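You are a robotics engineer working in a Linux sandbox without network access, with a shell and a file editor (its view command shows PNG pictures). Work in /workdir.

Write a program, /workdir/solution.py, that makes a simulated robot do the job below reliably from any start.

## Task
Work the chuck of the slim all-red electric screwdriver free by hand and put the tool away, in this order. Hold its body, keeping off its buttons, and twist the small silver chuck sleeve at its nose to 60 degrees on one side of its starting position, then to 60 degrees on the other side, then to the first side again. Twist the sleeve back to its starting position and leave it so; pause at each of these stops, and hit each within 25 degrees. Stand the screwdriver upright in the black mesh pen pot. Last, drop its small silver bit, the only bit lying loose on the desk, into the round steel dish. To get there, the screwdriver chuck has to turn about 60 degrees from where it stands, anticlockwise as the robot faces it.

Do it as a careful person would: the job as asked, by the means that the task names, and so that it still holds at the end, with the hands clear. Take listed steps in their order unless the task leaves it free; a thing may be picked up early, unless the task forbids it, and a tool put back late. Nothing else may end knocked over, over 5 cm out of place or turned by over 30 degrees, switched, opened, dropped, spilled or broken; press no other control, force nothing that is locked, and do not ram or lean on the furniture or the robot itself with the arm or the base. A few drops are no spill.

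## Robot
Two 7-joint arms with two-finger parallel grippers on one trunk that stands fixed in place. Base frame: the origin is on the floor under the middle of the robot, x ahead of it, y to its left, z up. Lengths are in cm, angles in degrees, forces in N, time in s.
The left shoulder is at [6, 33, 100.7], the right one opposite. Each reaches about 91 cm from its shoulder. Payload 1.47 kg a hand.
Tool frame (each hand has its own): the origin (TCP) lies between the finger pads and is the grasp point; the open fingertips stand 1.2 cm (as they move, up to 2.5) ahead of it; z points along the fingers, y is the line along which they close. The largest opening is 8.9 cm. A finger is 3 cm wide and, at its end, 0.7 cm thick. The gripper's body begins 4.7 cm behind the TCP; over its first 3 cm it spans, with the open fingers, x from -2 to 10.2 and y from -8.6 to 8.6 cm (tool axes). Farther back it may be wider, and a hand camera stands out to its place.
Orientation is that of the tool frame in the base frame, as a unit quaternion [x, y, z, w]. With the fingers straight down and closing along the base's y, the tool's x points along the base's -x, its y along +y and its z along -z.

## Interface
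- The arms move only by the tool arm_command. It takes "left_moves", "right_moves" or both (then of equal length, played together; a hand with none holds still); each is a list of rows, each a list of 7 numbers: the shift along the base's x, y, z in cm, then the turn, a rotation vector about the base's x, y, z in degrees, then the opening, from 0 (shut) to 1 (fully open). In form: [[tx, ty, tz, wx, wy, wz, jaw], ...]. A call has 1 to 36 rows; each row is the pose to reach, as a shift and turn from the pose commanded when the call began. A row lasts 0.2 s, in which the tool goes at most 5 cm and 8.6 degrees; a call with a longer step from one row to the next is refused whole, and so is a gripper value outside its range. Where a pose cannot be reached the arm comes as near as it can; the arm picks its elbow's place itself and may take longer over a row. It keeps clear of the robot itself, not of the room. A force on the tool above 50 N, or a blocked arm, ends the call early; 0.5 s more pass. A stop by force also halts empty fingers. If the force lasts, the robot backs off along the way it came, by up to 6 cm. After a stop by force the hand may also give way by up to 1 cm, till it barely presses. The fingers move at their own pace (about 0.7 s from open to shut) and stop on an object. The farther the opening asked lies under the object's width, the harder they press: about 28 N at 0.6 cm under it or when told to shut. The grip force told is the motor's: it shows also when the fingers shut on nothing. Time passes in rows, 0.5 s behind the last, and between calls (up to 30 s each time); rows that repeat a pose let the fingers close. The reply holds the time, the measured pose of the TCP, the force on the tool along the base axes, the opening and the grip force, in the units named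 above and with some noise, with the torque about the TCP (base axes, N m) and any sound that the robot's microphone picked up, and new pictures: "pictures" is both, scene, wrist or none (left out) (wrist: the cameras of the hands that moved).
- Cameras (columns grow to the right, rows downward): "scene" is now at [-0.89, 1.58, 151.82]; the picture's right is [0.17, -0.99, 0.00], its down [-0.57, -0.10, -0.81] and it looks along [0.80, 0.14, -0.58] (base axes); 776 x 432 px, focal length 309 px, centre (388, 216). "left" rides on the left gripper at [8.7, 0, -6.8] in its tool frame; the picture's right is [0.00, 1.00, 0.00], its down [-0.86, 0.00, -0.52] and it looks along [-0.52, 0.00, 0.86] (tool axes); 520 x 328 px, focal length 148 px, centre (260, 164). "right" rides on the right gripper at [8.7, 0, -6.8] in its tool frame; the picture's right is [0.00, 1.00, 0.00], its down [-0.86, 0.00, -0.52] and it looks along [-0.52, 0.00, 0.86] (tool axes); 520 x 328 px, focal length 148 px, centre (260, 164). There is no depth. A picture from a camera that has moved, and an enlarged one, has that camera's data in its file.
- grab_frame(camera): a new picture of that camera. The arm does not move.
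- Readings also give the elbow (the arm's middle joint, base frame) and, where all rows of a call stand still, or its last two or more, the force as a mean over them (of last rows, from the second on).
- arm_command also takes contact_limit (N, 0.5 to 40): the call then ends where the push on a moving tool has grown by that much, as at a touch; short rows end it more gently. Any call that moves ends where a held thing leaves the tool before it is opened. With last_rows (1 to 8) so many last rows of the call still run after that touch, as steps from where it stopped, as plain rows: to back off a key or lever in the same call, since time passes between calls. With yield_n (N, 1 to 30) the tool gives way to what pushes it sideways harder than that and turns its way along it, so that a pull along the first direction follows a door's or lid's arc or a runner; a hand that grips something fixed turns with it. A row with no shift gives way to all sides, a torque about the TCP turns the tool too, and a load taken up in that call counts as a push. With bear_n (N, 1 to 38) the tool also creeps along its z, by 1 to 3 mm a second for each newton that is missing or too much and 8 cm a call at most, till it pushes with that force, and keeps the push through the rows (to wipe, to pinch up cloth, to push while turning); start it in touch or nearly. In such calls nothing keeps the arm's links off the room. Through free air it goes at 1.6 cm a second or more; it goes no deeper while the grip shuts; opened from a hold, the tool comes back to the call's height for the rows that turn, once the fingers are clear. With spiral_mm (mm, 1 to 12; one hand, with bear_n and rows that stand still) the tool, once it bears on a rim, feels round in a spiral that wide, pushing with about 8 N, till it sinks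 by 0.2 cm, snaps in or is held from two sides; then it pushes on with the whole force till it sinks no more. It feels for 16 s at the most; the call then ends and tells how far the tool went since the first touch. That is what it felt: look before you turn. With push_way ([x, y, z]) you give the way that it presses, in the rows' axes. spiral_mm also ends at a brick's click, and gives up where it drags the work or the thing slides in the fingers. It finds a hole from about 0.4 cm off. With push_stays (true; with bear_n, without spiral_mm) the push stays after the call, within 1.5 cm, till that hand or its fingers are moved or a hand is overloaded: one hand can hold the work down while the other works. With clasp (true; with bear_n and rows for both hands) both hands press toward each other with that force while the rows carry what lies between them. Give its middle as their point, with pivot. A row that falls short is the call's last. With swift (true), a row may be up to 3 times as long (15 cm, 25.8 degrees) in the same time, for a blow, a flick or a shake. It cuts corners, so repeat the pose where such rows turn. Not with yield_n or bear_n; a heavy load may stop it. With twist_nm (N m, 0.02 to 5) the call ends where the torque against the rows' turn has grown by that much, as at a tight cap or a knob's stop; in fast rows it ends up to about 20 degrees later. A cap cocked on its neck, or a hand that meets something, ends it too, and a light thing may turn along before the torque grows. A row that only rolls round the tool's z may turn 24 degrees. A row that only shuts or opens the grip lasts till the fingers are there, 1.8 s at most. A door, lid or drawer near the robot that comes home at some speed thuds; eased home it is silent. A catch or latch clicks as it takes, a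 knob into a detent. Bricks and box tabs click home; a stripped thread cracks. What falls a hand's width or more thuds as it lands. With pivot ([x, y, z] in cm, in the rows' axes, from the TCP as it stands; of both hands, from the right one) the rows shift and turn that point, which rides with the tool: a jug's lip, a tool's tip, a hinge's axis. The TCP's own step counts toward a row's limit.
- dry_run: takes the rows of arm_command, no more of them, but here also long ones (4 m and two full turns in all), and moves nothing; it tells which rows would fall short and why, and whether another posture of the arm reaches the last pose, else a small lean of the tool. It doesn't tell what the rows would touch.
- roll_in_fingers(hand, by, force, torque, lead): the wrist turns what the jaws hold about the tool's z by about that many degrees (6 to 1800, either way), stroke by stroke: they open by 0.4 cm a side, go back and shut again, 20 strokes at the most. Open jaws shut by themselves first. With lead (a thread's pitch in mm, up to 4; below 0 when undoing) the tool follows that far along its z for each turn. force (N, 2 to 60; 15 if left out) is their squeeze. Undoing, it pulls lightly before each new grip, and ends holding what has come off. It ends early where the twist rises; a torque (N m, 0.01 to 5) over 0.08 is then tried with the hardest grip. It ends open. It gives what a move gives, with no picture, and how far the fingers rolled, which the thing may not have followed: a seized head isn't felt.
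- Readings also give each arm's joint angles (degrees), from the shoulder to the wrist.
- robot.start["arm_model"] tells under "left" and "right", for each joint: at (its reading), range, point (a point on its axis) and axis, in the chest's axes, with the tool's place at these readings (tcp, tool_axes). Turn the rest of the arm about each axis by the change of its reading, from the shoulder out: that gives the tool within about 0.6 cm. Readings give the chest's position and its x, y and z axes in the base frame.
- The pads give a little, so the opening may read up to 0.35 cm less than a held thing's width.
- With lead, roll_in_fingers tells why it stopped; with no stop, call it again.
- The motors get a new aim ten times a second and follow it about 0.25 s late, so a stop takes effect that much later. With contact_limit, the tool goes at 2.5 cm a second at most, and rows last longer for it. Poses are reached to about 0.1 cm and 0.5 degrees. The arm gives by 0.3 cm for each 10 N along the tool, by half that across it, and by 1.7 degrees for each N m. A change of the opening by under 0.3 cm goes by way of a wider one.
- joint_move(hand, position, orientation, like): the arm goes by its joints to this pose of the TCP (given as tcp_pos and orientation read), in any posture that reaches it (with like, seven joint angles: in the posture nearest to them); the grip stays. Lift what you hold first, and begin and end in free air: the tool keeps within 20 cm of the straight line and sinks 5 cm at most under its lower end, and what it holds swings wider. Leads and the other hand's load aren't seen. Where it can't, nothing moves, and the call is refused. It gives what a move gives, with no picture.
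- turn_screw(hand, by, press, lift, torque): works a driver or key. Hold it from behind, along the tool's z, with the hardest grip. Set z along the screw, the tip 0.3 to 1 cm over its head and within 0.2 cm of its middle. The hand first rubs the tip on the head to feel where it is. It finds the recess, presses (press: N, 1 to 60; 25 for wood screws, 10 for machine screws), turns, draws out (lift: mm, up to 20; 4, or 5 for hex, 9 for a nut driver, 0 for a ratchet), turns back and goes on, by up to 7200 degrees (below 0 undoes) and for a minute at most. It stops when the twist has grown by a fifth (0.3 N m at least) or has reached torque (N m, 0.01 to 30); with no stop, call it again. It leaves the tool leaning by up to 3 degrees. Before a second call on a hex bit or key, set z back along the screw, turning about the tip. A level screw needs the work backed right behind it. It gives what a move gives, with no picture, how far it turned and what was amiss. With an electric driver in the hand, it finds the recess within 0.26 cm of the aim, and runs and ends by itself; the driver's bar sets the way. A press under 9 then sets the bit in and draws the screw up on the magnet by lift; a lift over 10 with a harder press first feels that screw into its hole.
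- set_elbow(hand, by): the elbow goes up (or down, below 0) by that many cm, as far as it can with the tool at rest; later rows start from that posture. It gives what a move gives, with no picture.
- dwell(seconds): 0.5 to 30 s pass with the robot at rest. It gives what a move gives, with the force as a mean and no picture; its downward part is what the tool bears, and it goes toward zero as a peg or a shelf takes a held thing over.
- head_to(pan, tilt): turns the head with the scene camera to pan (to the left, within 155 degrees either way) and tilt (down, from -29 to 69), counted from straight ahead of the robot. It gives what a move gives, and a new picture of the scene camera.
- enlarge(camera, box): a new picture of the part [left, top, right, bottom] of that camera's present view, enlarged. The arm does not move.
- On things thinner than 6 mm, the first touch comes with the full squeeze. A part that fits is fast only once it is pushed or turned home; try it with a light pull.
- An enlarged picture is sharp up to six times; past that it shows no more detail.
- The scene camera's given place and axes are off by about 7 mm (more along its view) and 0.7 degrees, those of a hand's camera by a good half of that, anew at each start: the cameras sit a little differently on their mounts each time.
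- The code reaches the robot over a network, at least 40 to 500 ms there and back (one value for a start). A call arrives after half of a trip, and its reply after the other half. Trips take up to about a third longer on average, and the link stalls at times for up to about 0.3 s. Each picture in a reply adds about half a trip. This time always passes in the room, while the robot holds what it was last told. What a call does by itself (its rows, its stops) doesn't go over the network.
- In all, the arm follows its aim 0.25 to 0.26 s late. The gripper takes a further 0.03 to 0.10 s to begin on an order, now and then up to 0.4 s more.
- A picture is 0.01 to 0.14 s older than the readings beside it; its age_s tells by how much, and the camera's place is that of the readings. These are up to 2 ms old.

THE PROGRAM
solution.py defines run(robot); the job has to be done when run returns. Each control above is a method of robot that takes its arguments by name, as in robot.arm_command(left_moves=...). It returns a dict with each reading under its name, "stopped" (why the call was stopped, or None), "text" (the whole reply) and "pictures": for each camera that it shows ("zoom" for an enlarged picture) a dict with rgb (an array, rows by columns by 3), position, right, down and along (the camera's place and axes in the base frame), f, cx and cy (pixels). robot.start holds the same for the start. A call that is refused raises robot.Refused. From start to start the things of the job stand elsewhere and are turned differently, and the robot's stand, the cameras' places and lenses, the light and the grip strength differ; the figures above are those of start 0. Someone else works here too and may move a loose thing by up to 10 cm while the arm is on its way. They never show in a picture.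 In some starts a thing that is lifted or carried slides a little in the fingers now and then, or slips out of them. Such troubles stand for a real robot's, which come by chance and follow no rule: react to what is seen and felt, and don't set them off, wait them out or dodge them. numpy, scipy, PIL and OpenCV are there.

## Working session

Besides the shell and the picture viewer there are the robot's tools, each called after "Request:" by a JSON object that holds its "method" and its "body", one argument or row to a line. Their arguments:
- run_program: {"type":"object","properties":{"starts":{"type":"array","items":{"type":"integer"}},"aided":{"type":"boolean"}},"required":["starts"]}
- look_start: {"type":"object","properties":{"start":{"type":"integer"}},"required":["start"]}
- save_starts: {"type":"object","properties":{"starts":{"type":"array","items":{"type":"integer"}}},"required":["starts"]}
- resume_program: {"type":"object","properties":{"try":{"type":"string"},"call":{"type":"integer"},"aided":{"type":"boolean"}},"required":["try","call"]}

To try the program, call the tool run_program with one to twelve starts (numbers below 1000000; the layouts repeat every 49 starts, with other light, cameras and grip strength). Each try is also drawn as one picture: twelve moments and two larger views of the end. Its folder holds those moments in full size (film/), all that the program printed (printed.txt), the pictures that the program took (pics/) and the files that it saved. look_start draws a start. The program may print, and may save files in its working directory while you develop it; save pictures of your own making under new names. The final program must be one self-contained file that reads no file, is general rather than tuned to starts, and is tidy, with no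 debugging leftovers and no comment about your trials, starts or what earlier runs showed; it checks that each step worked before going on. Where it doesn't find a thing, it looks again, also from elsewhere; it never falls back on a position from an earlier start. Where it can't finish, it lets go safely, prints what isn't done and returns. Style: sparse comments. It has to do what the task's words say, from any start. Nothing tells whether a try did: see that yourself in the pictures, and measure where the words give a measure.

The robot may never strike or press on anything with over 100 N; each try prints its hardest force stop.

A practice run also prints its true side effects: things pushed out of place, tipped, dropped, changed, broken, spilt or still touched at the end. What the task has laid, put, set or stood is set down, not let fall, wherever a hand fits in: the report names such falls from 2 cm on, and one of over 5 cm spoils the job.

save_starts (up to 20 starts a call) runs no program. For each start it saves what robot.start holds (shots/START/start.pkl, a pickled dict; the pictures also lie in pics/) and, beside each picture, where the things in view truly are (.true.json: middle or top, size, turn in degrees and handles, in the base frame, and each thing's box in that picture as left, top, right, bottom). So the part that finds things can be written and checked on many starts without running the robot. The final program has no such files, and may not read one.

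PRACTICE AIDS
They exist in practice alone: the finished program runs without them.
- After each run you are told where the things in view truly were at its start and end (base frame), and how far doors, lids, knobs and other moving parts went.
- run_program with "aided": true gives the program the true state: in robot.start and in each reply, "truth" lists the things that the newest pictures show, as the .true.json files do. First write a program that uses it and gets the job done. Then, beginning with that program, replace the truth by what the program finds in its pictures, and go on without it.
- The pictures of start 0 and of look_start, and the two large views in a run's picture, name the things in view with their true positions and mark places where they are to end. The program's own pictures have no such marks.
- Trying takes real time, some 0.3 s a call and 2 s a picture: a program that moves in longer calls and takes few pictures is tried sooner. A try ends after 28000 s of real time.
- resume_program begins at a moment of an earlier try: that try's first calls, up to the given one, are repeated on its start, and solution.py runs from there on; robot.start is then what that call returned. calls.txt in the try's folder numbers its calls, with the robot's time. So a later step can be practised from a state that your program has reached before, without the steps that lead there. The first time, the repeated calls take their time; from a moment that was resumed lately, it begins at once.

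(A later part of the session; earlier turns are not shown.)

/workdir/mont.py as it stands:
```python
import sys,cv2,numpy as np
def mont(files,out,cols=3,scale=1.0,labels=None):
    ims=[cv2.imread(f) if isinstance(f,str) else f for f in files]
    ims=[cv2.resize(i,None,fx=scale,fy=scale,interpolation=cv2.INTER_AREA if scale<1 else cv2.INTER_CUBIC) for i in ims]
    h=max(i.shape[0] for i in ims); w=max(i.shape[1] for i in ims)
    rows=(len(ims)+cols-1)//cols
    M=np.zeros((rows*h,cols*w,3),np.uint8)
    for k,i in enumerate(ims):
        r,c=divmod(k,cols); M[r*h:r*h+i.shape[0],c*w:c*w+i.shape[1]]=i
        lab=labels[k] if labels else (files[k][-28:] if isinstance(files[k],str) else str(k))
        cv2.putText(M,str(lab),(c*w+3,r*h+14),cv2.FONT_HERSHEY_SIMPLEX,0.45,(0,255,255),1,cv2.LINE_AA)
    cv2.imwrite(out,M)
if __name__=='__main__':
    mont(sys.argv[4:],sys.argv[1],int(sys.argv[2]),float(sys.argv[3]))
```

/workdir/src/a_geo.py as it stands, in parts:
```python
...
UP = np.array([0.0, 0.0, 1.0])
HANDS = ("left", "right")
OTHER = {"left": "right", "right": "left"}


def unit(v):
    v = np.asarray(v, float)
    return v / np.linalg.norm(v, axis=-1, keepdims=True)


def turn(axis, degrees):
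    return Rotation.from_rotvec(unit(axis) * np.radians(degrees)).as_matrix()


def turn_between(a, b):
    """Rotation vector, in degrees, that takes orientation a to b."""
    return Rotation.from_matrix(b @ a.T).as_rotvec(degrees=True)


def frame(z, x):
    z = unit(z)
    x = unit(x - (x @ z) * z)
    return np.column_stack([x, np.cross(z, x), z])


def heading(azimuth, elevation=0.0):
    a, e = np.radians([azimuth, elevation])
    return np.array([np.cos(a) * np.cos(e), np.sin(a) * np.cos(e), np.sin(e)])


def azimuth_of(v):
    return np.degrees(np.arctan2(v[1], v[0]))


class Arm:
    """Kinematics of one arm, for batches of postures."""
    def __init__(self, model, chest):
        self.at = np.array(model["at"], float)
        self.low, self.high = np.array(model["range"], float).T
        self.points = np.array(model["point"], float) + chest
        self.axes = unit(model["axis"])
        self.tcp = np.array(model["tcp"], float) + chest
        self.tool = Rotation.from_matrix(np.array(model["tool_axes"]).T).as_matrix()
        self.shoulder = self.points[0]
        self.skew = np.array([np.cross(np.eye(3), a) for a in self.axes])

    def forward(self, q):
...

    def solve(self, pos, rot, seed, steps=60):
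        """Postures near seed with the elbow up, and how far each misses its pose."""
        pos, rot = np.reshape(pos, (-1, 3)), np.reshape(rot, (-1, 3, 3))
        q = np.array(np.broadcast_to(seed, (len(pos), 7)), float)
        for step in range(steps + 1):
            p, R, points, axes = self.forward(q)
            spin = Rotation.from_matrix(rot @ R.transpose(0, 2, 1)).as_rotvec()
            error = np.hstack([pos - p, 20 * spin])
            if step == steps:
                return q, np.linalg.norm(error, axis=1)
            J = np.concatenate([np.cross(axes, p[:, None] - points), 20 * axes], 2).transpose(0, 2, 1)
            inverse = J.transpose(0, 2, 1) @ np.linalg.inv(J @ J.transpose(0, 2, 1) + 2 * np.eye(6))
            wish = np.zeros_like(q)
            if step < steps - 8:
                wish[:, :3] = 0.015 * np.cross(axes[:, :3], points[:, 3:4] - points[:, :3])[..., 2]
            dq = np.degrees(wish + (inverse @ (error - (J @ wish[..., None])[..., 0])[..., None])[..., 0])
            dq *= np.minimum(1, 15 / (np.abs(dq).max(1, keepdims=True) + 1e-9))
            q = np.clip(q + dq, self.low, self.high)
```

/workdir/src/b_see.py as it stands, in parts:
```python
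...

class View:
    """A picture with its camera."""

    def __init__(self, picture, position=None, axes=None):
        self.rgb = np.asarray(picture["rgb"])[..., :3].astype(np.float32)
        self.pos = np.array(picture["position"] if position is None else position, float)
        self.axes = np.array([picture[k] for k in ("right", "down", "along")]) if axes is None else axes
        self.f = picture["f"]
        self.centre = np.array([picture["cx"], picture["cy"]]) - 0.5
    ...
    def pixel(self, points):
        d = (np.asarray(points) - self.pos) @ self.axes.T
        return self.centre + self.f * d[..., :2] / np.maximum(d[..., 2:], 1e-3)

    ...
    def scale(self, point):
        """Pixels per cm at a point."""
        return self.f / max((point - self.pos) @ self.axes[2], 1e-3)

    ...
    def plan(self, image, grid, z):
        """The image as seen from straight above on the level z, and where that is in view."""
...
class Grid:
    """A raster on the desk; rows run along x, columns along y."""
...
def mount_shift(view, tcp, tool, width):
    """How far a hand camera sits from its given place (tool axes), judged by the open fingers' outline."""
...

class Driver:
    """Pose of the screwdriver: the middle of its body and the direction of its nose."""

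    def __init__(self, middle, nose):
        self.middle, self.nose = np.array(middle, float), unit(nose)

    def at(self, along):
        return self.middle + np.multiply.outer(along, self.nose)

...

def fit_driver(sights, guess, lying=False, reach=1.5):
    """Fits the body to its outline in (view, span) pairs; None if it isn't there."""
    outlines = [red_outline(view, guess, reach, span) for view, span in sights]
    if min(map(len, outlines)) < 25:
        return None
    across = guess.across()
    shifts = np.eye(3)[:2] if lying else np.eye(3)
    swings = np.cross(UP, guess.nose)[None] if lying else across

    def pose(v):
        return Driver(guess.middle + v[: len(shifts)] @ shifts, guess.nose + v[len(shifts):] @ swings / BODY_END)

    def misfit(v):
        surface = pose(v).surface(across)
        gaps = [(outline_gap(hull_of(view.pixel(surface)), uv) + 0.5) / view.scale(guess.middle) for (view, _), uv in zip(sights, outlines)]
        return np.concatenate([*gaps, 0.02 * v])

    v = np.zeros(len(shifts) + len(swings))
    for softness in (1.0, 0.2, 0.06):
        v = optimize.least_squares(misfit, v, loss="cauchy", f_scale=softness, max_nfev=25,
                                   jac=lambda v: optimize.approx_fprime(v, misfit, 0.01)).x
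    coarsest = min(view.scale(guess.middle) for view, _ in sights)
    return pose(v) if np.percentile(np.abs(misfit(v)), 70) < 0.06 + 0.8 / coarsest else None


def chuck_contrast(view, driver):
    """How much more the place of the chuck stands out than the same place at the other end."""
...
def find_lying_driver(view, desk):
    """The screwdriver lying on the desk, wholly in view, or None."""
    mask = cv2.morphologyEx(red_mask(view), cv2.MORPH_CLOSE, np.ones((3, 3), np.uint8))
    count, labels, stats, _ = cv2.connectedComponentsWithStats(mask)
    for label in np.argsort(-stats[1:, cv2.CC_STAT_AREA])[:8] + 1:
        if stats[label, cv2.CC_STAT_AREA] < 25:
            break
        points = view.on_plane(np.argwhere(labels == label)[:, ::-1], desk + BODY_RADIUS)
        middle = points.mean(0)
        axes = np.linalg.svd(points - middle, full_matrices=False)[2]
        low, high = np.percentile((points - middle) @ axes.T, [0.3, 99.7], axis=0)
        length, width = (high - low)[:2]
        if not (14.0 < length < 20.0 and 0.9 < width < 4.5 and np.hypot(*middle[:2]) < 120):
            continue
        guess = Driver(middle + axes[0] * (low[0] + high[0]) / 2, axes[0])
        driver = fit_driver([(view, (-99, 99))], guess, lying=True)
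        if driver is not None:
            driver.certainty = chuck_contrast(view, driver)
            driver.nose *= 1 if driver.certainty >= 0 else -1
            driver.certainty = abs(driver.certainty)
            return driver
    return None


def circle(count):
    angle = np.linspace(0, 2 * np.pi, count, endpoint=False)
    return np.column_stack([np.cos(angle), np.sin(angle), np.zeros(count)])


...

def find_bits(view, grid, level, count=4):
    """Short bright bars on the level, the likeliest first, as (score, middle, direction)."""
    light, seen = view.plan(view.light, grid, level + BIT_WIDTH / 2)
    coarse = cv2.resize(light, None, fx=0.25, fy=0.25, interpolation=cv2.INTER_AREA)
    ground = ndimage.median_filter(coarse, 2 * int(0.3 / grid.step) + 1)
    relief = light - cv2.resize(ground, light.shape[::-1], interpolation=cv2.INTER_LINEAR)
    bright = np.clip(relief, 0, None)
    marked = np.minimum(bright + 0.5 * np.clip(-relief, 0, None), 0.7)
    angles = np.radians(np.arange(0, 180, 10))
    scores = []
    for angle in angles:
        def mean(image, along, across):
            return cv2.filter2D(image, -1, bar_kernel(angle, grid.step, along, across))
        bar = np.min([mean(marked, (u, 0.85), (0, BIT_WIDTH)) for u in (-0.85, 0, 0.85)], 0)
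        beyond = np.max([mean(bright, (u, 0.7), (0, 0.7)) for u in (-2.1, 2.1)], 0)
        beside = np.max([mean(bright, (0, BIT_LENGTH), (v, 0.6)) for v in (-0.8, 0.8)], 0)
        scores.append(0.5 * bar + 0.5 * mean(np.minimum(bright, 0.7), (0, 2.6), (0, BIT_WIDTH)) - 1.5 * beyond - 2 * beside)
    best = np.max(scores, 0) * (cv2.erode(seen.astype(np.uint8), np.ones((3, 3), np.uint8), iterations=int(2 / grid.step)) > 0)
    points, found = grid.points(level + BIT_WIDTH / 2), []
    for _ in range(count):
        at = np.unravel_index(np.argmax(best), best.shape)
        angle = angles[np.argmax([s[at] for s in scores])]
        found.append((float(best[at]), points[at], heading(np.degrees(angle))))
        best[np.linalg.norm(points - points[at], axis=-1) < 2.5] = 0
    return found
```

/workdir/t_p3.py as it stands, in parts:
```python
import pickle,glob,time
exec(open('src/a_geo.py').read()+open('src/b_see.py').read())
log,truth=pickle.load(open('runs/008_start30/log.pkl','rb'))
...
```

View /workdir/v/a.png

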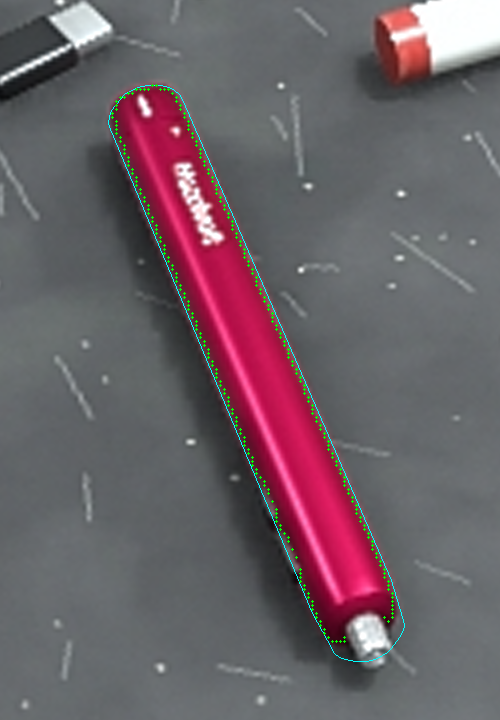

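```bash
cd /workdir; df -h . | tail -1; python3 - <<'E'
import re
s=open('src/a_geo.py').read()
i=s.index('    def solve(self')
s=s[:i]+'''    def solve(self, pos, rot, seed, steps=45, settle=True):
        """Postures near seed (settle: with the elbow high), and whether each is a comfortable hit."""
        pos, rot = np.reshape(pos, (-1, 3)), np.reshape(rot, (-1, 3, 3))
        q = np.array(np.broadcast_to(seed, (len(pos), 7)), float)
        for step in range(steps + 1):
            p, R, points, axes = self.forward(q)
            spin = Rotation.from_matrix(rot @ R.transpose(0, 2, 1)).as_rotvec()
            error = np.hstack([pos - p, 20 * spin])
            if step == steps:
                break
            J = np.concatenate([np.cross(axes, p[:, None] - points), 20 * axes], 2).transpose(0, 2, 1)
            inverse = J.transpose(0, 2, 1) @ np.linalg.inv(J @ J.transpose(0, 2, 1) + 2 * np.eye(6))
            wish = np.zeros_like(q)
            if settle and step < steps - 8:
                wish[:, :3] = 0.015 * np.cross(axes[:, :3], points[:, 3:4] - points[:, :3])[..., 2]
            dq = np.degrees(wish + (inverse @ (error - (J @ wish[..., None])[..., 0])[..., None])[..., 0])
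            q += dq * np.minimum(1, 20 / (np.abs(dq).max(1, keepdims=True) + 1e-9))
            q[:, 1::2] = np.clip(q[:, 1::2], self.low[1::2], self.high[1::2])
        if settle:
            q[:, ::2] = (q[:, ::2] + 180) % 360 - 180
        span = np.linalg.norm(points[:, 5] - self.shoulder, axis=1)
        return q, (np.linalg.norm(error, axis=1) < 0.1) & (span < self.stretch - 0.7) & (self.slack(q) > 3)

    def slack(self, q):
        return np.minimum(q - self.low, self.high - q).min(-1)

    def postures(self, pos, rot):
        """Postures for each pose with several turns of the wrist, as (pose index, posture)."""
        pos, rot = np.reshape(pos, (-1, 3)), np.reshape(rot, (-1, 3, 3))
        wrists = np.array([[0, 70], [0, -30], [90, 40], [-90, 40]])
        index = np.repeat(np.arange(len(pos)), len(wrists))
        seeds = np.tile([0.0, 20, 0, 100, 0, 0, 0], (len(index), 1))
        seeds[:, 4:6] = np.tile(wrists, (len(pos), 1))
        seeds[:, 0] = self.axes[0, 2] * azimuth_of((pos[index] - self.shoulder).T)
        _, R, _, axes = self.forward(seeds)
        seeds[:, 6] = (Rotation.from_matrix(rot[index] @ R.transpose(0, 2, 1)).as_rotvec(degrees=True) * axes[:, 6]).sum(1)
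        q, good = self.solve(pos[index], rot[index], seeds)
        _, first = np.unique(np.column_stack([index, np.round(q[:, 4:] / 25)])[good], axis=0, return_index=True)
        return index[good][first], q[good][first]

    def place(self, q, pos):
        """Brings the tool to pos with the first four joints alone."""
        q = np.array(q, float)
        for _ in range(20):
            p, _, points, axes = self.forward(q)
            J = np.cross(axes[:, :4], p[:, None] - points[:, :4])
            step = J @ np.linalg.solve(J.transpose(0, 2, 1) @ J + 20 * np.eye(3), (pos - p)[..., None])
            q[:, :4] = np.clip(q[:, :4] + np.clip(np.degrees(step[..., 0]), -10, 10), self.low[:4] + 4, self.high[:4] - 4)
        return q

    def balls(self, q, width, held=None):
        """The arm as balls: centres for each posture, radii, and the kind of each."""
        p, R, points, axes = self.forward(q)
        local = hand_balls(width)
        if held is not None:
            rod = held.at(np.linspace(0.9 - BODY_END, CHUCK_END - 0.9, 11))
            local = np.vstack([local, np.column_stack([rod, np.full(11, BODY_RADIUS), np.full(11, HELD)])])
        elbow, wrist = points[:, 3], points[:, 5]
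        bend = wrist + axes[:, 4] * ((elbow - wrist) * axes[:, 4]).sum(1, keepdims=True)
        links = [(wrist, 8.0, LINK), (elbow, 8.5, UPPER)]
        links += [(wrist + k * (bend - wrist), 6.0, LINK) for k in (0.25, 0.45, 0.65, 0.85)]
        links += [(points[:, 1] + k * (elbow - points[:, 1]), 8.0, UPPER) for k in (0, 0.33, 0.66)]
        centres = np.concatenate([p[:, None] + local[:, :3] @ R.transpose(0, 2, 1), np.stack([l[0] for l in links], 1)], 1)
        return centres, np.append(local[:, 3], [l[1] for l in links]), np.append(local[:, 4], [l[2] for l in links])


def tip_length(width):
    """How far the fingertips stand ahead of the TCP at an opening."""
    return np.interp(width, [0, 0.8, 1.8, 2.7, 3.6, 5.3, 8.9], [2.45, 2.5, 2.5, 2.48, 2.42, 2.22, 1.2])


def hand_balls(width):
    tip, half = tip_length(width), width / 2
    side = [(x, half + 0.45, tip - back, 0.45, FINGER) for x in (-1.15, 0, 1.15) for back in (0.38, 1.3)]
    side += [(x, half + 0.7, tip - 2.7, 0.9, FINGER) for x in (-0.7, 0.7)]
    side += [(0, half + 1.2, tip - 4.3, 1.6, FINGER), (0, half + 2.3, tip - 5.8, 1.6, FINGER), (0, 4.4 + 0.3 * width, -4.3, 1.5, HAND),
             (0, 3.3, -6.5, 2.4, HAND), (0, 2.2, -9.5, 3.2, HAND), (0, 1, -13, 3.8, HAND), (-3, 1, -9.5, 2, HAND),
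             (0, 5, -17, 2, HAND), (8.7, 1, -6.8, 2.2, HAND)]
    middle = [(0, 0, -6.5, 2.4, HAND), (6, 0, -10, 1.5, HAND), (0, 0, -17, 4.5, HAND), (0, 0, -21, 5, HAND), (0, 0, -25, 5.5, HAND)]
    return np.vstack([side, np.multiply(side, [1, -1, 1, 1, 1]), middle])
'''
s=s.replace('''        self.shoulder = self.points[0]
''','''        self.shoulder = self.points[0]
        self.stretch = np.linalg.norm(np.diff(self.points[[0, 3, 5]], axis=0), axis=1).sum()
''')
s=s.replace('''OTHER = {"left": "right", "right": "left"}
''','''OTHER = {"left": "right", "right": "left"}
FINGER, HELD, HAND, LINK, UPPER = range(5)
FULL_OPENING = 8.9
USUAL_DESK_HEIGHT = 75.0

# Sizes of the things, in cm. Along the screwdriver, 0 is the middle of its red body and + its nose.
BODY_END, BODY_RADIUS, CHUCK_END, CHUCK_WIDTH, BUTTONS_FROM = 8.2, 0.9, 9.2, 0.8, 3.75
BODY_PROFILE = ((-8.2, 0.68), (-7.95, 0.89), (6.9, 0.89), (7.95, 0.8), (8.2, 0.56))
POT_RADIUS, POT_HEIGHT, POT_FLOOR = 4.0, 9.8, 0.4
DISH_RADIUS, DISH_HEIGHT, DISH_FLOOR = 7.4, 4.2, 1.4
BIT_LENGTH, BIT_WIDTH = 2.8, 0.42

# Degrees from the start, anticlockwise when facing the chuck.
STOPS = (60, -60, 60, 0)
''')
open('src/a_geo.py','w').write(s)

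s=open('src/b_see.py').read()
s='\n\n'+s[s.index('class View:'):]
s=s.replace('''def fit_driver(sights, guess, lying=False, reach=1.5):
    """Fits the body to its outline in (view, span) pairs; None if it isn't there."""''','''def fit_driver(sights, guess, level=False, rise=True, reach=1.5):
    """Fits the body to its outline in (view, span) pairs; None if it isn't there."""''')
s=s.replace('''    shifts = np.eye(3)[:2] if lying else np.eye(3)
    swings = np.cross(UP, guess.nose)[None] if lying else across
''','''    shifts = np.eye(3)[: 3 if rise else 2]
    swings = np.cross(UP, guess.nose)[None] if level else across
''')
s=s.replace('''driver = fit_driver([(view, (-99, 99))], guess, lying=True)
        if driver is not None:
            driver.certainty = chuck_contrast(view, driver)
            driver.nose *= 1 if driver.certainty >= 0 else -1
            driver.certainty = abs(driver.certainty)
            return driver
    return None
''','''driver = fit_driver([(view, WHOLE)], guess, level=True)
        if driver is None or abs(driver.middle[2] - guess.middle[2]) > 0.6 + 0.07 * (view.pos[2] - desk):
            continue
        contrast = chuck_contrast(view, driver)
        guess = Driver(driver.middle, driver.nose * (1 if contrast >= 0 else -1))
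        return fit_driver([(view, WHOLE)], guess, level=True) or guess, abs(contrast)
    return None, 0.0
''')
s=s.replace('"""The screwdriver lying on the desk, wholly in view, or None."""','"""The screwdriver lying wholly in view, or None, and how plain it is which end is its nose."""')
s=s.replace('''class Driver:''','''WHOLE, TAIL_PART = (-99, 99), (-99, 0)


class Driver:''')
s=s.replace('''def find_bits(view, grid, level, count=4):''','''def bare_desk(view, grid, desk, near):
    """Where the plain grey desk top shows, going by its looks around a point on it."""
    rgb, seen = view.plan(view.rgb, grid, desk)
    logs = cv2.GaussianBlur(np.log(rgb + 10), (0, 0), 0.7)
    light = logs.mean(2)
    tint = logs - light[..., None]
    rough = cv2.blur(np.abs(light - cv2.blur(light, (5, 5))), (3, 3))
    smooth = seen & (rough < 0.05) & (np.linalg.norm(tint, axis=2) < 0.35)
    around = smooth & (np.linalg.norm(grid.points(desk) - near, axis=-1) < 11)
    if around.sum() < 20:
        return np.zeros_like(seen)
    brighter = light - np.median(light[around])
    plain = smooth & (np.linalg.norm(tint - np.median(tint[around], 0), axis=2) < 0.14) & (brighter < 0.6) & (brighter > -0.7)
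    labels, _ = ndimage.label(ndimage.binary_opening(plain, iterations=2))
    return (labels > 0) & np.isin(labels, labels[around])


def find_bits(view, grid, level, count=4):''')
open('src/b_see.py','w').write(s)
E
cat > src/c_body.py <<'E'


class Setback(Exception):
    """A step went wrong and has to be begun anew."""


class Body:
    """Moves the arms and takes pictures; knows what stands in the way."""

    def __init__(self, robot):
        self.robot = robot
        self.state = dict(robot.start)
        chest = np.array(self.state["chest position"])
        self.arms = {h: Arm(self.state["arm_model"][h], chest) for h in HANDS}
        self.jaw = {h: 1.0 for h in HANDS}
        self.held = {h: None for h in HANDS}
        self.desk = USUAL_DESK_HEIGHT
        self.obstacles = {}
        self.scene = View(self.state["pictures"]["scene"])
        self.scene_shift = np.zeros(3)
        self.mounts = {}
        for hand in HANDS:
            view, (pos, rot) = View(self.state["pictures"][hand]), self.pose(hand)
            self.mounts[hand] = ((view.pos - pos) @ rot, view.axes @ rot, view)

    def call(self, name, **arguments):
        reply = getattr(self.robot, name)(**arguments)
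        self.state.update(reply)
        return reply

    def pose(self, hand):
        return np.array(self.state[hand + "_tcp_pos"]), Rotation.from_quat(self.state[hand + "_orientation"]).as_matrix()

    def joints(self, hand):
        return np.array(self.state[hand + "_joint angles"])

    def width(self, hand):
        return self.state[hand + "_width"]

    def force(self, hand):
        return np.array(self.state[hand + "_force"])

    def wait(self, seconds):
        self.call("dwell", seconds=seconds)

    def grip(self, hand, width):
        self.jaw[hand] = min(width / FULL_OPENING, 1.0)
        self.call("arm_command", **{hand + "_moves": [[0.0] * 6 + [self.jaw[hand]]] * 2})
        return self.width(hand)

    def line(self, hand, pos, rot=None, step=2.5, swing=6.0, touch=None):
        """Moves the tool straight; True if it was stopped on the way."""
        while True:
            here, facing = self.pose(hand)
            move = np.append(pos - here, np.zeros(3) if rot is None else turn_between(facing, rot))
            count = int(max(np.linalg.norm(move[:3]) / step, np.linalg.norm(move[3:]) / swing)) + 1
            rows = [(move * (i + 1) / count).tolist() + [self.jaw[hand]] for i in range(min(count, 36))]
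            guard = {} if touch is None else {"contact_limit": touch}
            if self.call("arm_command", **{hand + "_moves": rows}, **guard)["stopped"]:
                return True
            if count <= 36 or np.linalg.norm(self.pose(hand)[0] - here) < 1:
                return False

    def nudge(self, hand, shift, **how):
        return self.line(hand, self.pose(hand)[0] + shift, **how)

    def settle(self, hand, pos, rot, within=0.1, **how):
        """A straight move whose small miss is taken out afterwards."""
        for _ in range(3):
            if self.line(hand, pos, rot, **how):
                return True
            here, facing = self.pose(hand)
            if np.linalg.norm(here - pos) < within and np.linalg.norm(turn_between(facing, rot)) < 8 * within:
                break
        return False

    def balls(self, hand):
        centres, radii, kinds = self.arms[hand].balls(self.joints(hand), self.width(hand), self.held[hand])
        return centres[0], radii, kinds

    def clearance(self, hand, q, width=None, held=None, skip=(), other=True, low=1.5):
        """Least free space around the arm in each posture; fingers and load may come to low over the desk."""
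        centres, radii, kinds = self.arms[hand].balls(q, self.width(hand) if width is None else width, held or self.held[hand])
        small, moving = kinds <= HELD, kinds <= LINK
        gaps = [centres[..., 2] - radii - self.desk + np.where(small, 1.5 - low, -2.0)]
        for name, (foot, radius, height) in self.obstacles.items():
            gap = pillar_gap(centres, foot, radius, height) - radii
            gaps.append((gap + 1.2 if name == "bit" else gap)[:, ~small if name in skip else moving])
        gaps.append(pillar_gap(centres[:, moving], np.array([-3.0, 0, 0]), 5, 165) - radii[moving])
        for arm in self.arms.values():
            gaps.append(pillar_gap(centres[:, moving], arm.shoulder * [1, 1, 0], 8, arm.shoulder[2]) - radii[moving])
        own, upper = kinds <= HAND, kinds == UPPER
        gaps.append(ball_gap(centres[:, own], radii[own], centres[:, upper], radii[upper])[:, None])
        if other:
            others, sizes, _ = self.balls(OTHER[hand])
            gaps.append(ball_gap(centres, radii, others[None], sizes)[:, None])
        return np.concatenate(gaps, 1).min(1)

    def effort(self, hand, q, start=None):
        """A cost of going to each posture and of working in it."""
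        arm = self.arms[hand]
        way = np.abs(q - (self.joints(hand) if start is None else start)) @ [1, 1, 1, 0.5, 0.7, 0.5, 0.25]
        cramped = np.clip(25 - arm.slack(q), 0, None) + np.clip(55 - q[:, 3], 0, None) + 0.3 * np.clip(np.abs(q[:, 4]) - 100, 0, None)
        return 0.01 * way + 0.1 * cramped

    def route(self, hand, goal):
        """Postures to pass through on the way to goal, as low as is clear; None if there is no way."""
        arm, start = self.arms[hand], self.joints(hand)
        ends = np.array([start, goal])
        places, turns = arm.forward(ends)[:2]
        at_ends = self.clearance(hand, ends)
        best = (-0.3, None)
        for lift, pieces in ((lift, pieces) for lift in (0, 4, 8, 13, 19, 27) for pieces in (1, 2, 4)):
            raised = places.copy()
            raised[:, 2] = np.maximum(places[:, 2], places[:, 2].min() + lift)
            tops, good = arm.solve(raised, turns, ends, steps=20, settle=False)
            tops[~good] = arm.place(ends, raised)[~good]
            share = np.linspace(0, 1, pieces + 1)[1:-1, None]
            middle = arm.place(tops[0] + share * (tops[1] - tops[0]), raised[0] + share * (raised[1] - raised[0])) if pieces > 1 else []
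            stops = np.array([start, tops[0], *middle, tops[1], goal])
            stops = stops[np.append(np.abs(np.diff(stops, axis=0)).max(1) > 1.5, True)]
            if len(stops) == 1:
                return stops
            path = np.stack([np.linspace(a, b, 16) for a, b in zip(stops, stops[1:])])
            tool = arm.forward(path.reshape(-1, 7))[0].reshape(-1, 16, 3)
            if np.linalg.norm(tool - np.linspace(tool[:, 0], tool[:, -1], 16, axis=1), axis=-1).max() > 7:
                continue
            away = np.linalg.norm(tool.reshape(-1, 1, 3) - places, axis=-1)
            wanted = np.minimum(2.5, (at_ends + 0.2 * away).min(1))
            spare = (self.clearance(hand, path.reshape(-1, 7)) - wanted).min()
            if spare > -0.15:
                return stops[1:]
            best = max(best, (spare + 0.7, stops[1:]), key=lambda b: b[0])
        return best[1]

    def travel(self, hand, goal):
        stops = self.route(hand, goal)
        if stops is None:
            return False
        for q in stops:
            pos, rot = (v[0] for v in self.arms[hand].forward(q)[:2])
            try:
                reply = self.call("joint_move", hand=hand, position=pos.tolist(), like=q.tolist(),
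                                  orientation=Rotation.from_matrix(rot).as_quat().tolist())
            except self.robot.Refused:
                return False
            if reply["stopped"]:
                raise Setback(f"the {hand} arm was stopped: {reply['stopped']}")
        return True

    def reach(self, hand, poses, costs=None, need=1.5):
        """Goes to the handiest of these (position, orientation) poses; its index, or None."""
        index, q = self.arms[hand].postures([p[0] for p in poses], [p[1] for p in poses])
        if not len(q):
            return None
        room = self.clearance(hand, q)
        cost = self.effort(hand, q) + 0.3 * np.clip(4 - room, 0, None) + (0 if costs is None else np.asarray(costs)[index])
        for k in [k for k in np.argsort(cost) if room[k] >= need][:5]:
            if self.travel(hand, q[k]):
                return index[k]
        return None

    def park(self, hand):
        shoulder = self.arms[hand].shoulder
        side = np.sign(shoulder[1])
        poses = [(shoulder + [24, side * out, up], frame(-UP, heading(-100 * side))) for out, up in ((22, 7), (22, 14), (10, 14))]
        return self.reach(hand, poses, costs=[0, 2, 4]) is not None

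    def camera(self, name):
        """The present place and axes of a camera, with its last picture."""
        if name == "scene":
            return self.scene
        (pos, rot), (offset, axes, view) = self.pose(name), self.mounts[name]
        view.pos, view.axes = pos + rot @ offset, axes @ rot.T
        return view

    def look(self, name, around=None):
        """A new picture, enlarged to the given points if there are any."""
        camera = self.camera(name)
        if around is None:
            picture = self.call("grab_frame", camera=name)["pictures"][name]
        else:
            uv = np.clip(camera.pixel(np.reshape(around, (-1, 3))), 0, camera.size)
            size = camera.size * np.clip((np.ptp(uv, axis=0) / camera.size).max(), 1 / 6, 1)
            corner = np.clip((uv.min(0) + uv.max(0) - size) / 2, 0, camera.size - size)
            box = [int(v) for v in (*corner, *(corner + size))]
            picture = self.call("enlarge", camera=name, box=box)["pictures"]["zoom"]
        return View(picture, camera.pos, camera.axes)

    def face(self, point):
        way = point - self.scene.pos
        tilt = np.degrees(np.arctan2(-way[2], np.hypot(*way[:2])))
        picture = self.call("head_to", pan=float(np.clip(azimuth_of(way), -150, 150)), tilt=float(np.clip(tilt, 20, 68)))["pictures"]["scene"]
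        self.scene = View(picture, picture["position"] + self.scene_shift)
        return self.scene

    def hidden(self, name, points):
        """Which points the robot itself hides from a camera."""
        origin = self.camera(name).pos
        centres, radii = (np.concatenate(v) for v in zip(*(self.balls(h)[:2] for h in HANDS)))
        distance = np.linalg.norm(points - origin, axis=-1, keepdims=True)
        along = ((points - origin) / distance) @ (centres - origin).T
        away = np.linalg.norm(centres - origin, axis=1)
        return ((along > 0) & (along < distance) & (away > 4) & (away ** 2 - along ** 2 < (0.9 * radii) ** 2)).any(-1)

    def calibrate(self, hand):
        """Finds where the hand's camera really sits."""
        if self.width(hand) < FULL_OPENING - 0.2:
            self.grip(hand, FULL_OPENING)
        best = (None, 0)
        for _ in range(4):
            pos, rot = self.pose(hand)
            view = self.look(hand, pos + np.array([[1.5, -6.5, 2.5], [1.5, 6.5, 2.5], [-1.5, 0, -3]]) @ rot.T)
            best = max(best, mount_shift(view, pos, rot, self.width(hand)), key=lambda found: found[1])
            if best[1] > 0.45:
                break
            self.reach(hand, [(pos, turn(UP, angle) @ rot) for angle in (50, -50)])
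        if best[1] < 0.25:
            raise Setback(f"the {hand} camera doesn't show the fingers")
        offset, axes, view = self.mounts[hand]
        self.mounts[hand] = (offset + best[0], axes, view)


def pillar_gap(points, foot, radius, height):
    out = np.linalg.norm(points[..., :2] - foot[:2], axis=-1) - radius
    over = points[..., 2] - foot[2] - height
    return np.hypot(np.maximum(out, 0), np.maximum(over, 0)) + np.minimum(np.maximum(out, over), 0)


def ball_gap(a, a_radii, b, b_radii):
    squares = (a * a).sum(-1)[:, :, None] + (b * b).sum(-1)[:, None] - 2 * a @ b.transpose(0, 2, 1)
    return (np.sqrt(np.maximum(squares, 0)) - a_radii[:, None] - b_radii).min((1, 2))
E
cat > t_b.py <<'E'
import pickle,glob,time
exec(open('src/a_geo.py').read()+open('src/b_see.py').read()+open('src/c_body.py').read())
from mont import mont
np.set_printoptions(precision=2,suppress=True,linewidth=200)
ims=[]
for f in sorted(glob.glob('runs/00[78]*/log.pkl')):
    log,truth=pickle.load(open(f,'rb'))
    tag,k,p,st=[l for l in log if l[0]=='head'][0]
    v=View(p); g=Grid([10,-100],[110,90],0.5); c=np.array(truth['red electric screwdriver']['centre'])
    m=bare_desk(v,g,75,c); im=v.plan(v.rgb,g,75)[0][...,::-1].astype(np.uint8).copy()
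    cs,_=cv2.findContours(m.astype(np.uint8),cv2.RETR_LIST,cv2.CHAIN_APPROX_NONE); cv2.drawContours(im,cs,-1,(0,255,0),1)
    ims.append(im[::-1,::-1].copy())
    d,cc=find_lying_driver(v,75); print(f,d.middle-c,cc)
mont(ims,'v/a.png',3,1.3)
class R: pass
r=R(); r.start=pickle.load(open('shots/25/start.pkl','rb')); b=Body(r)
im=r.start['pictures']['scene']['rgb'][...,::-1].copy(); im=cv2.resize(im,None,fx=2,fy=2)
for h in HANDS:
    for c,rad,k in zip(*b.balls(h)): cv2.circle(im,tuple((b.scene.pixel(c)*2).astype(int)),int(2*rad*b.scene.scale(c)),(0,200,0),1)
cv2.imwrite('v/b.png',im[:600])
E
python3 t_b.py
```

```text
/dev/vda        252G  1.7G   80G   3% /
runs/007_start12/log.pkl [-0.37 -0.29  0.18] 1.279275
runs/007_start13/log.pkl [-2.4   0.3   5.18] 0.0059571266Traceback (most recent call last):
  File "/workdir/t_b.py", line 13, in <module>
    d,cc=find_lying_driver(v,75); print(f,d.middle-c,cc)
                                          ^^^^^^^^
AttributeError: 'NoneType' object has no attribute 'middle'
```

View /workdir/v/a.png

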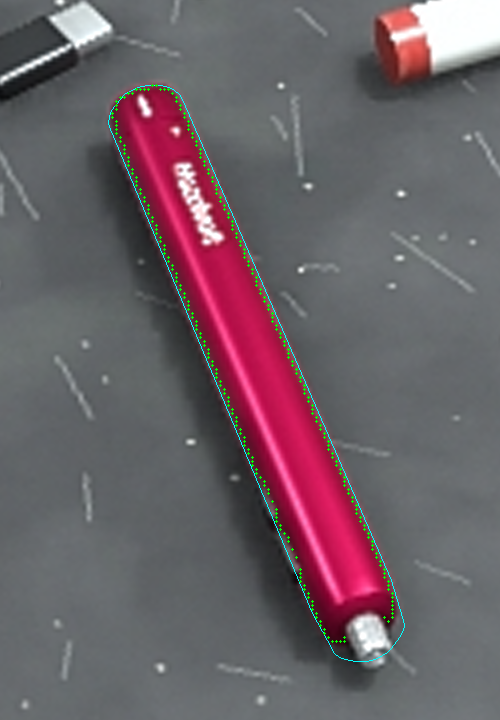

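```bash
cd /workdir && ls && wc -l src/* && cat src/a_geo.py
```

```text
mont.py
pics
runs
shots
solution.py
src
start0
t_b.py
t_f.py
t_ik.py
t_p.py
t_p2.py
t_p3.py
tab.py
v
  159 src/a_geo.py
  326 src/b_see.py
  232 src/c_body.py
   35 src/x1.py
   36 src/x2.py
  788 total
import numpy as np
import cv2
from scipy import ndimage, optimize
from scipy.spatial.transform import Rotation

UP = np.array([0.0, 0.0, 1.0])
HANDS = ("left", "right")
OTHER = {"left": "right", "right": "left"}
FINGER, HELD, HAND, LINK, UPPER = range(5)
FULL_OPENING = 8.9
USUAL_DESK_HEIGHT = 75.0

# Sizes of the things, in cm. Along the screwdriver, 0 is the middle of its red body and + its nose.
BODY_END, BODY_RADIUS, CHUCK_END, CHUCK_WIDTH, BUTTONS_FROM = 8.2, 0.9, 9.2, 0.8, 3.75
BODY_PROFILE = ((-8.2, 0.68), (-7.95, 0.89), (6.9, 0.89), (7.95, 0.8), (8.2, 0.56))
POT_RADIUS, POT_HEIGHT, POT_FLOOR = 4.0, 9.8, 0.4
DISH_RADIUS, DISH_HEIGHT, DISH_FLOOR = 7.4, 4.2, 1.4
BIT_LENGTH, BIT_WIDTH = 2.8, 0.42

# Degrees from the start, anticlockwise when facing the chuck.
STOPS = (60, -60, 60, 0)


def unit(v):
    v = np.asarray(v, float)
    return v / np.linalg.norm(v, axis=-1, keepdims=True)


def turn(axis, degrees):
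    return Rotation.from_rotvec(unit(axis) * np.radians(degrees)).as_matrix()


def turn_between(a, b):
    """Rotation vector, in degrees, that takes orientation a to b."""
    return Rotation.from_matrix(b @ a.T).as_rotvec(degrees=True)


def frame(z, x):
    z = unit(z)
    x = unit(x - (x @ z) * z)
    return np.column_stack([x, np.cross(z, x), z])


def heading(azimuth, elevation=0.0):
    a, e = np.radians([azimuth, elevation])
    return np.array([np.cos(a) * np.cos(e), np.sin(a) * np.cos(e), np.sin(e)])


def azimuth_of(v):
    return np.degrees(np.arctan2(v[1], v[0]))


class Arm:
    """Kinematics of one arm, for batches of postures."""

    def __init__(self, model, chest):
        self.at = np.array(model["at"], float)
        self.low, self.high = np.array(model["range"], float).T
        self.points = np.array(model["point"], float) + chest
        self.axes = unit(model["axis"])
        self.tcp = np.array(model["tcp"], float) + chest
        self.tool = Rotation.from_matrix(np.array(model["tool_axes"]).T).as_matrix()
        self.shoulder = self.points[0]
        self.stretch = np.linalg.norm(np.diff(self.points[[0, 3, 5]], axis=0), axis=1).sum()
        self.skew = np.array([np.cross(np.eye(3), a) for a in self.axes])

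    def forward(self, q):
        angle = np.radians(np.atleast_2d(q) - self.at)
        n = len(angle)
        R, t = np.tile(np.eye(3), (n, 1, 1)), np.zeros((n, 3))
        points, axes = np.empty((n, 7, 3)), np.empty((n, 7, 3))
        for j, K in enumerate(self.skew):
            points[:, j] = R @ self.points[j] + t
            axes[:, j] = R @ self.axes[j]
            a = angle[:, j, None, None]
            R = R @ (np.eye(3) + np.sin(a) * K + (1 - np.cos(a)) * (K @ K))
            t = points[:, j] - R @ self.points[j]
        return R @ self.tcp + t, R @ self.tool, points, axes

    def solve(self, pos, rot, seed, steps=45, settle=True):
        """Postures near seed (settle: with the elbow high), and whether each is a comfortable hit."""
        pos, rot = np.reshape(pos, (-1, 3)), np.reshape(rot, (-1, 3, 3))
        q = np.array(np.broadcast_to(seed, (len(pos), 7)), float)
        for step in range(steps + 1):
            p, R, points, axes = self.forward(q)
            spin = Rotation.from_matrix(rot @ R.transpose(0, 2, 1)).as_rotvec()
            error = np.hstack([pos - p, 20 * spin])
            if step == steps:
                break
            J = np.concatenate([np.cross(axes, p[:, None] - points), 20 * axes], 2).transpose(0, 2, 1)
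            inverse = J.transpose(0, 2, 1) @ np.linalg.inv(J @ J.transpose(0, 2, 1) + 2 * np.eye(6))
            wish = np.zeros_like(q)
            if settle and step < steps - 8:
                wish[:, :3] = 0.015 * np.cross(axes[:, :3], points[:, 3:4] - points[:, :3])[..., 2]
            dq = np.degrees(wish + (inverse @ (error - (J @ wish[..., None])[..., 0])[..., None])[..., 0])
            q += dq * np.minimum(1, 20 / (np.abs(dq).max(1, keepdims=True) + 1e-9))
            q[:, 1::2] = np.clip(q[:, 1::2], self.low[1::2], self.high[1::2])
        if settle:
            q[:, ::2] = (q[:, ::2] + 180) % 360 - 180
        span = np.linalg.norm(points[:, 5] - self.shoulder, axis=1)
        return q, (np.linalg.norm(error, axis=1) < 0.1) & (span < self.stretch - 0.7) & (self.slack(q) > 3)

    def slack(self, q):
        return np.minimum(q - self.low, self.high - q).min(-1)

    def postures(self, pos, rot):
        """Postures for each pose with several turns of the wrist, as (pose index, posture)."""
        pos, rot = np.reshape(pos, (-1, 3)), np.reshape(rot, (-1, 3, 3))
        wrists = np.array([[0, 70], [0, -30], [90, 40], [-90, 40]])
        index = np.repeat(np.arange(len(pos)), len(wrists))
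        seeds = np.tile([0.0, 20, 0, 100, 0, 0, 0], (len(index), 1))
        seeds[:, 4:6] = np.tile(wrists, (len(pos), 1))
        seeds[:, 0] = self.axes[0, 2] * azimuth_of((pos[index] - self.shoulder).T)
        _, R, _, axes = self.forward(seeds)
        seeds[:, 6] = (Rotation.from_matrix(rot[index] @ R.transpose(0, 2, 1)).as_rotvec(degrees=True) * axes[:, 6]).sum(1)
        q, good = self.solve(pos[index], rot[index], seeds)
        _, first = np.unique(np.column_stack([index, np.round(q[:, 4:] / 25)])[good], axis=0, return_index=True)
        return index[good][first], q[good][first]

    def place(self, q, pos):
        """Brings the tool to pos with the first four joints alone."""
        q = np.array(q, float)
        for _ in range(20):
            p, _, points, axes = self.forward(q)
            J = np.cross(axes[:, :4], p[:, None] - points[:, :4])
            step = J @ np.linalg.solve(J.transpose(0, 2, 1) @ J + 20 * np.eye(3), (pos - p)[..., None])
            q[:, :4] = np.clip(q[:, :4] + np.clip(np.degrees(step[..., 0]), -10, 10), self.low[:4] + 4, self.high[:4] - 4)
        return q

    def balls(self, q, width, held=None):
        """The arm as balls: centres for each posture, radii, and the kind of each."""
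        p, R, points, axes = self.forward(q)
        local = hand_balls(width)
        if held is not None:
            rod = held.at(np.linspace(0.9 - BODY_END, CHUCK_END - 0.9, 11))
            local = np.vstack([local, np.column_stack([rod, np.full(11, BODY_RADIUS), np.full(11, HELD)])])
        elbow, wrist = points[:, 3], points[:, 5]
        bend = wrist + axes[:, 4] * ((elbow - wrist) * axes[:, 4]).sum(1, keepdims=True)
        links = [(wrist, 8.0, LINK), (elbow, 8.5, UPPER)]
        links += [(wrist + k * (bend - wrist), 6.0, LINK) for k in (0.25, 0.45, 0.65, 0.85)]
        links += [(points[:, 1] + k * (elbow - points[:, 1]), 8.0, UPPER) for k in (0, 0.33, 0.66)]
        centres = np.concatenate([p[:, None] + local[:, :3] @ R.transpose(0, 2, 1), np.stack([l[0] for l in links], 1)], 1)
        return centres, np.append(local[:, 3], [l[1] for l in links]), np.append(local[:, 4], [l[2] for l in links])


def tip_length(width):
    """How far the fingertips stand ahead of the TCP at an opening."""
    return np.interp(width, [0, 0.8, 1.8, 2.7, 3.6, 5.3, 8.9], [2.45, 2.5, 2.5, 2.48, 2.42, 2.22, 1.2])


def hand_balls(width):
    tip, half = tip_length(width), width / 2
    side = [(x, half + 0.45, tip - back, 0.45, FINGER) for x in (-1.15, 0, 1.15) for back in (0.38, 1.3)]
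    side += [(x, half + 0.7, tip - 2.7, 0.9, FINGER) for x in (-0.7, 0.7)]
    side += [(0, half + 1.2, tip - 4.3, 1.6, FINGER), (0, half + 2.3, tip - 5.8, 1.6, FINGER), (0, 4.4 + 0.3 * width, -4.3, 1.5, HAND),
             (0, 3.3, -6.5, 2.4, HAND), (0, 2.2, -9.5, 3.2, HAND), (0, 1, -13, 3.8, HAND), (-3, 1, -9.5, 2, HAND),
             (0, 5, -17, 2, HAND), (8.7, 1, -6.8, 2.2, HAND)]
    middle = [(0, 0, -6.5, 2.4, HAND), (6, 0, -10, 1.5, HAND), (0, 0, -17, 4.5, HAND), (0, 0, -21, 5, HAND), (0, 0, -25, 5.5, HAND)]
    return np.vstack([side, np.multiply(side, [1, -1, 1, 1, 1]), middle])
```

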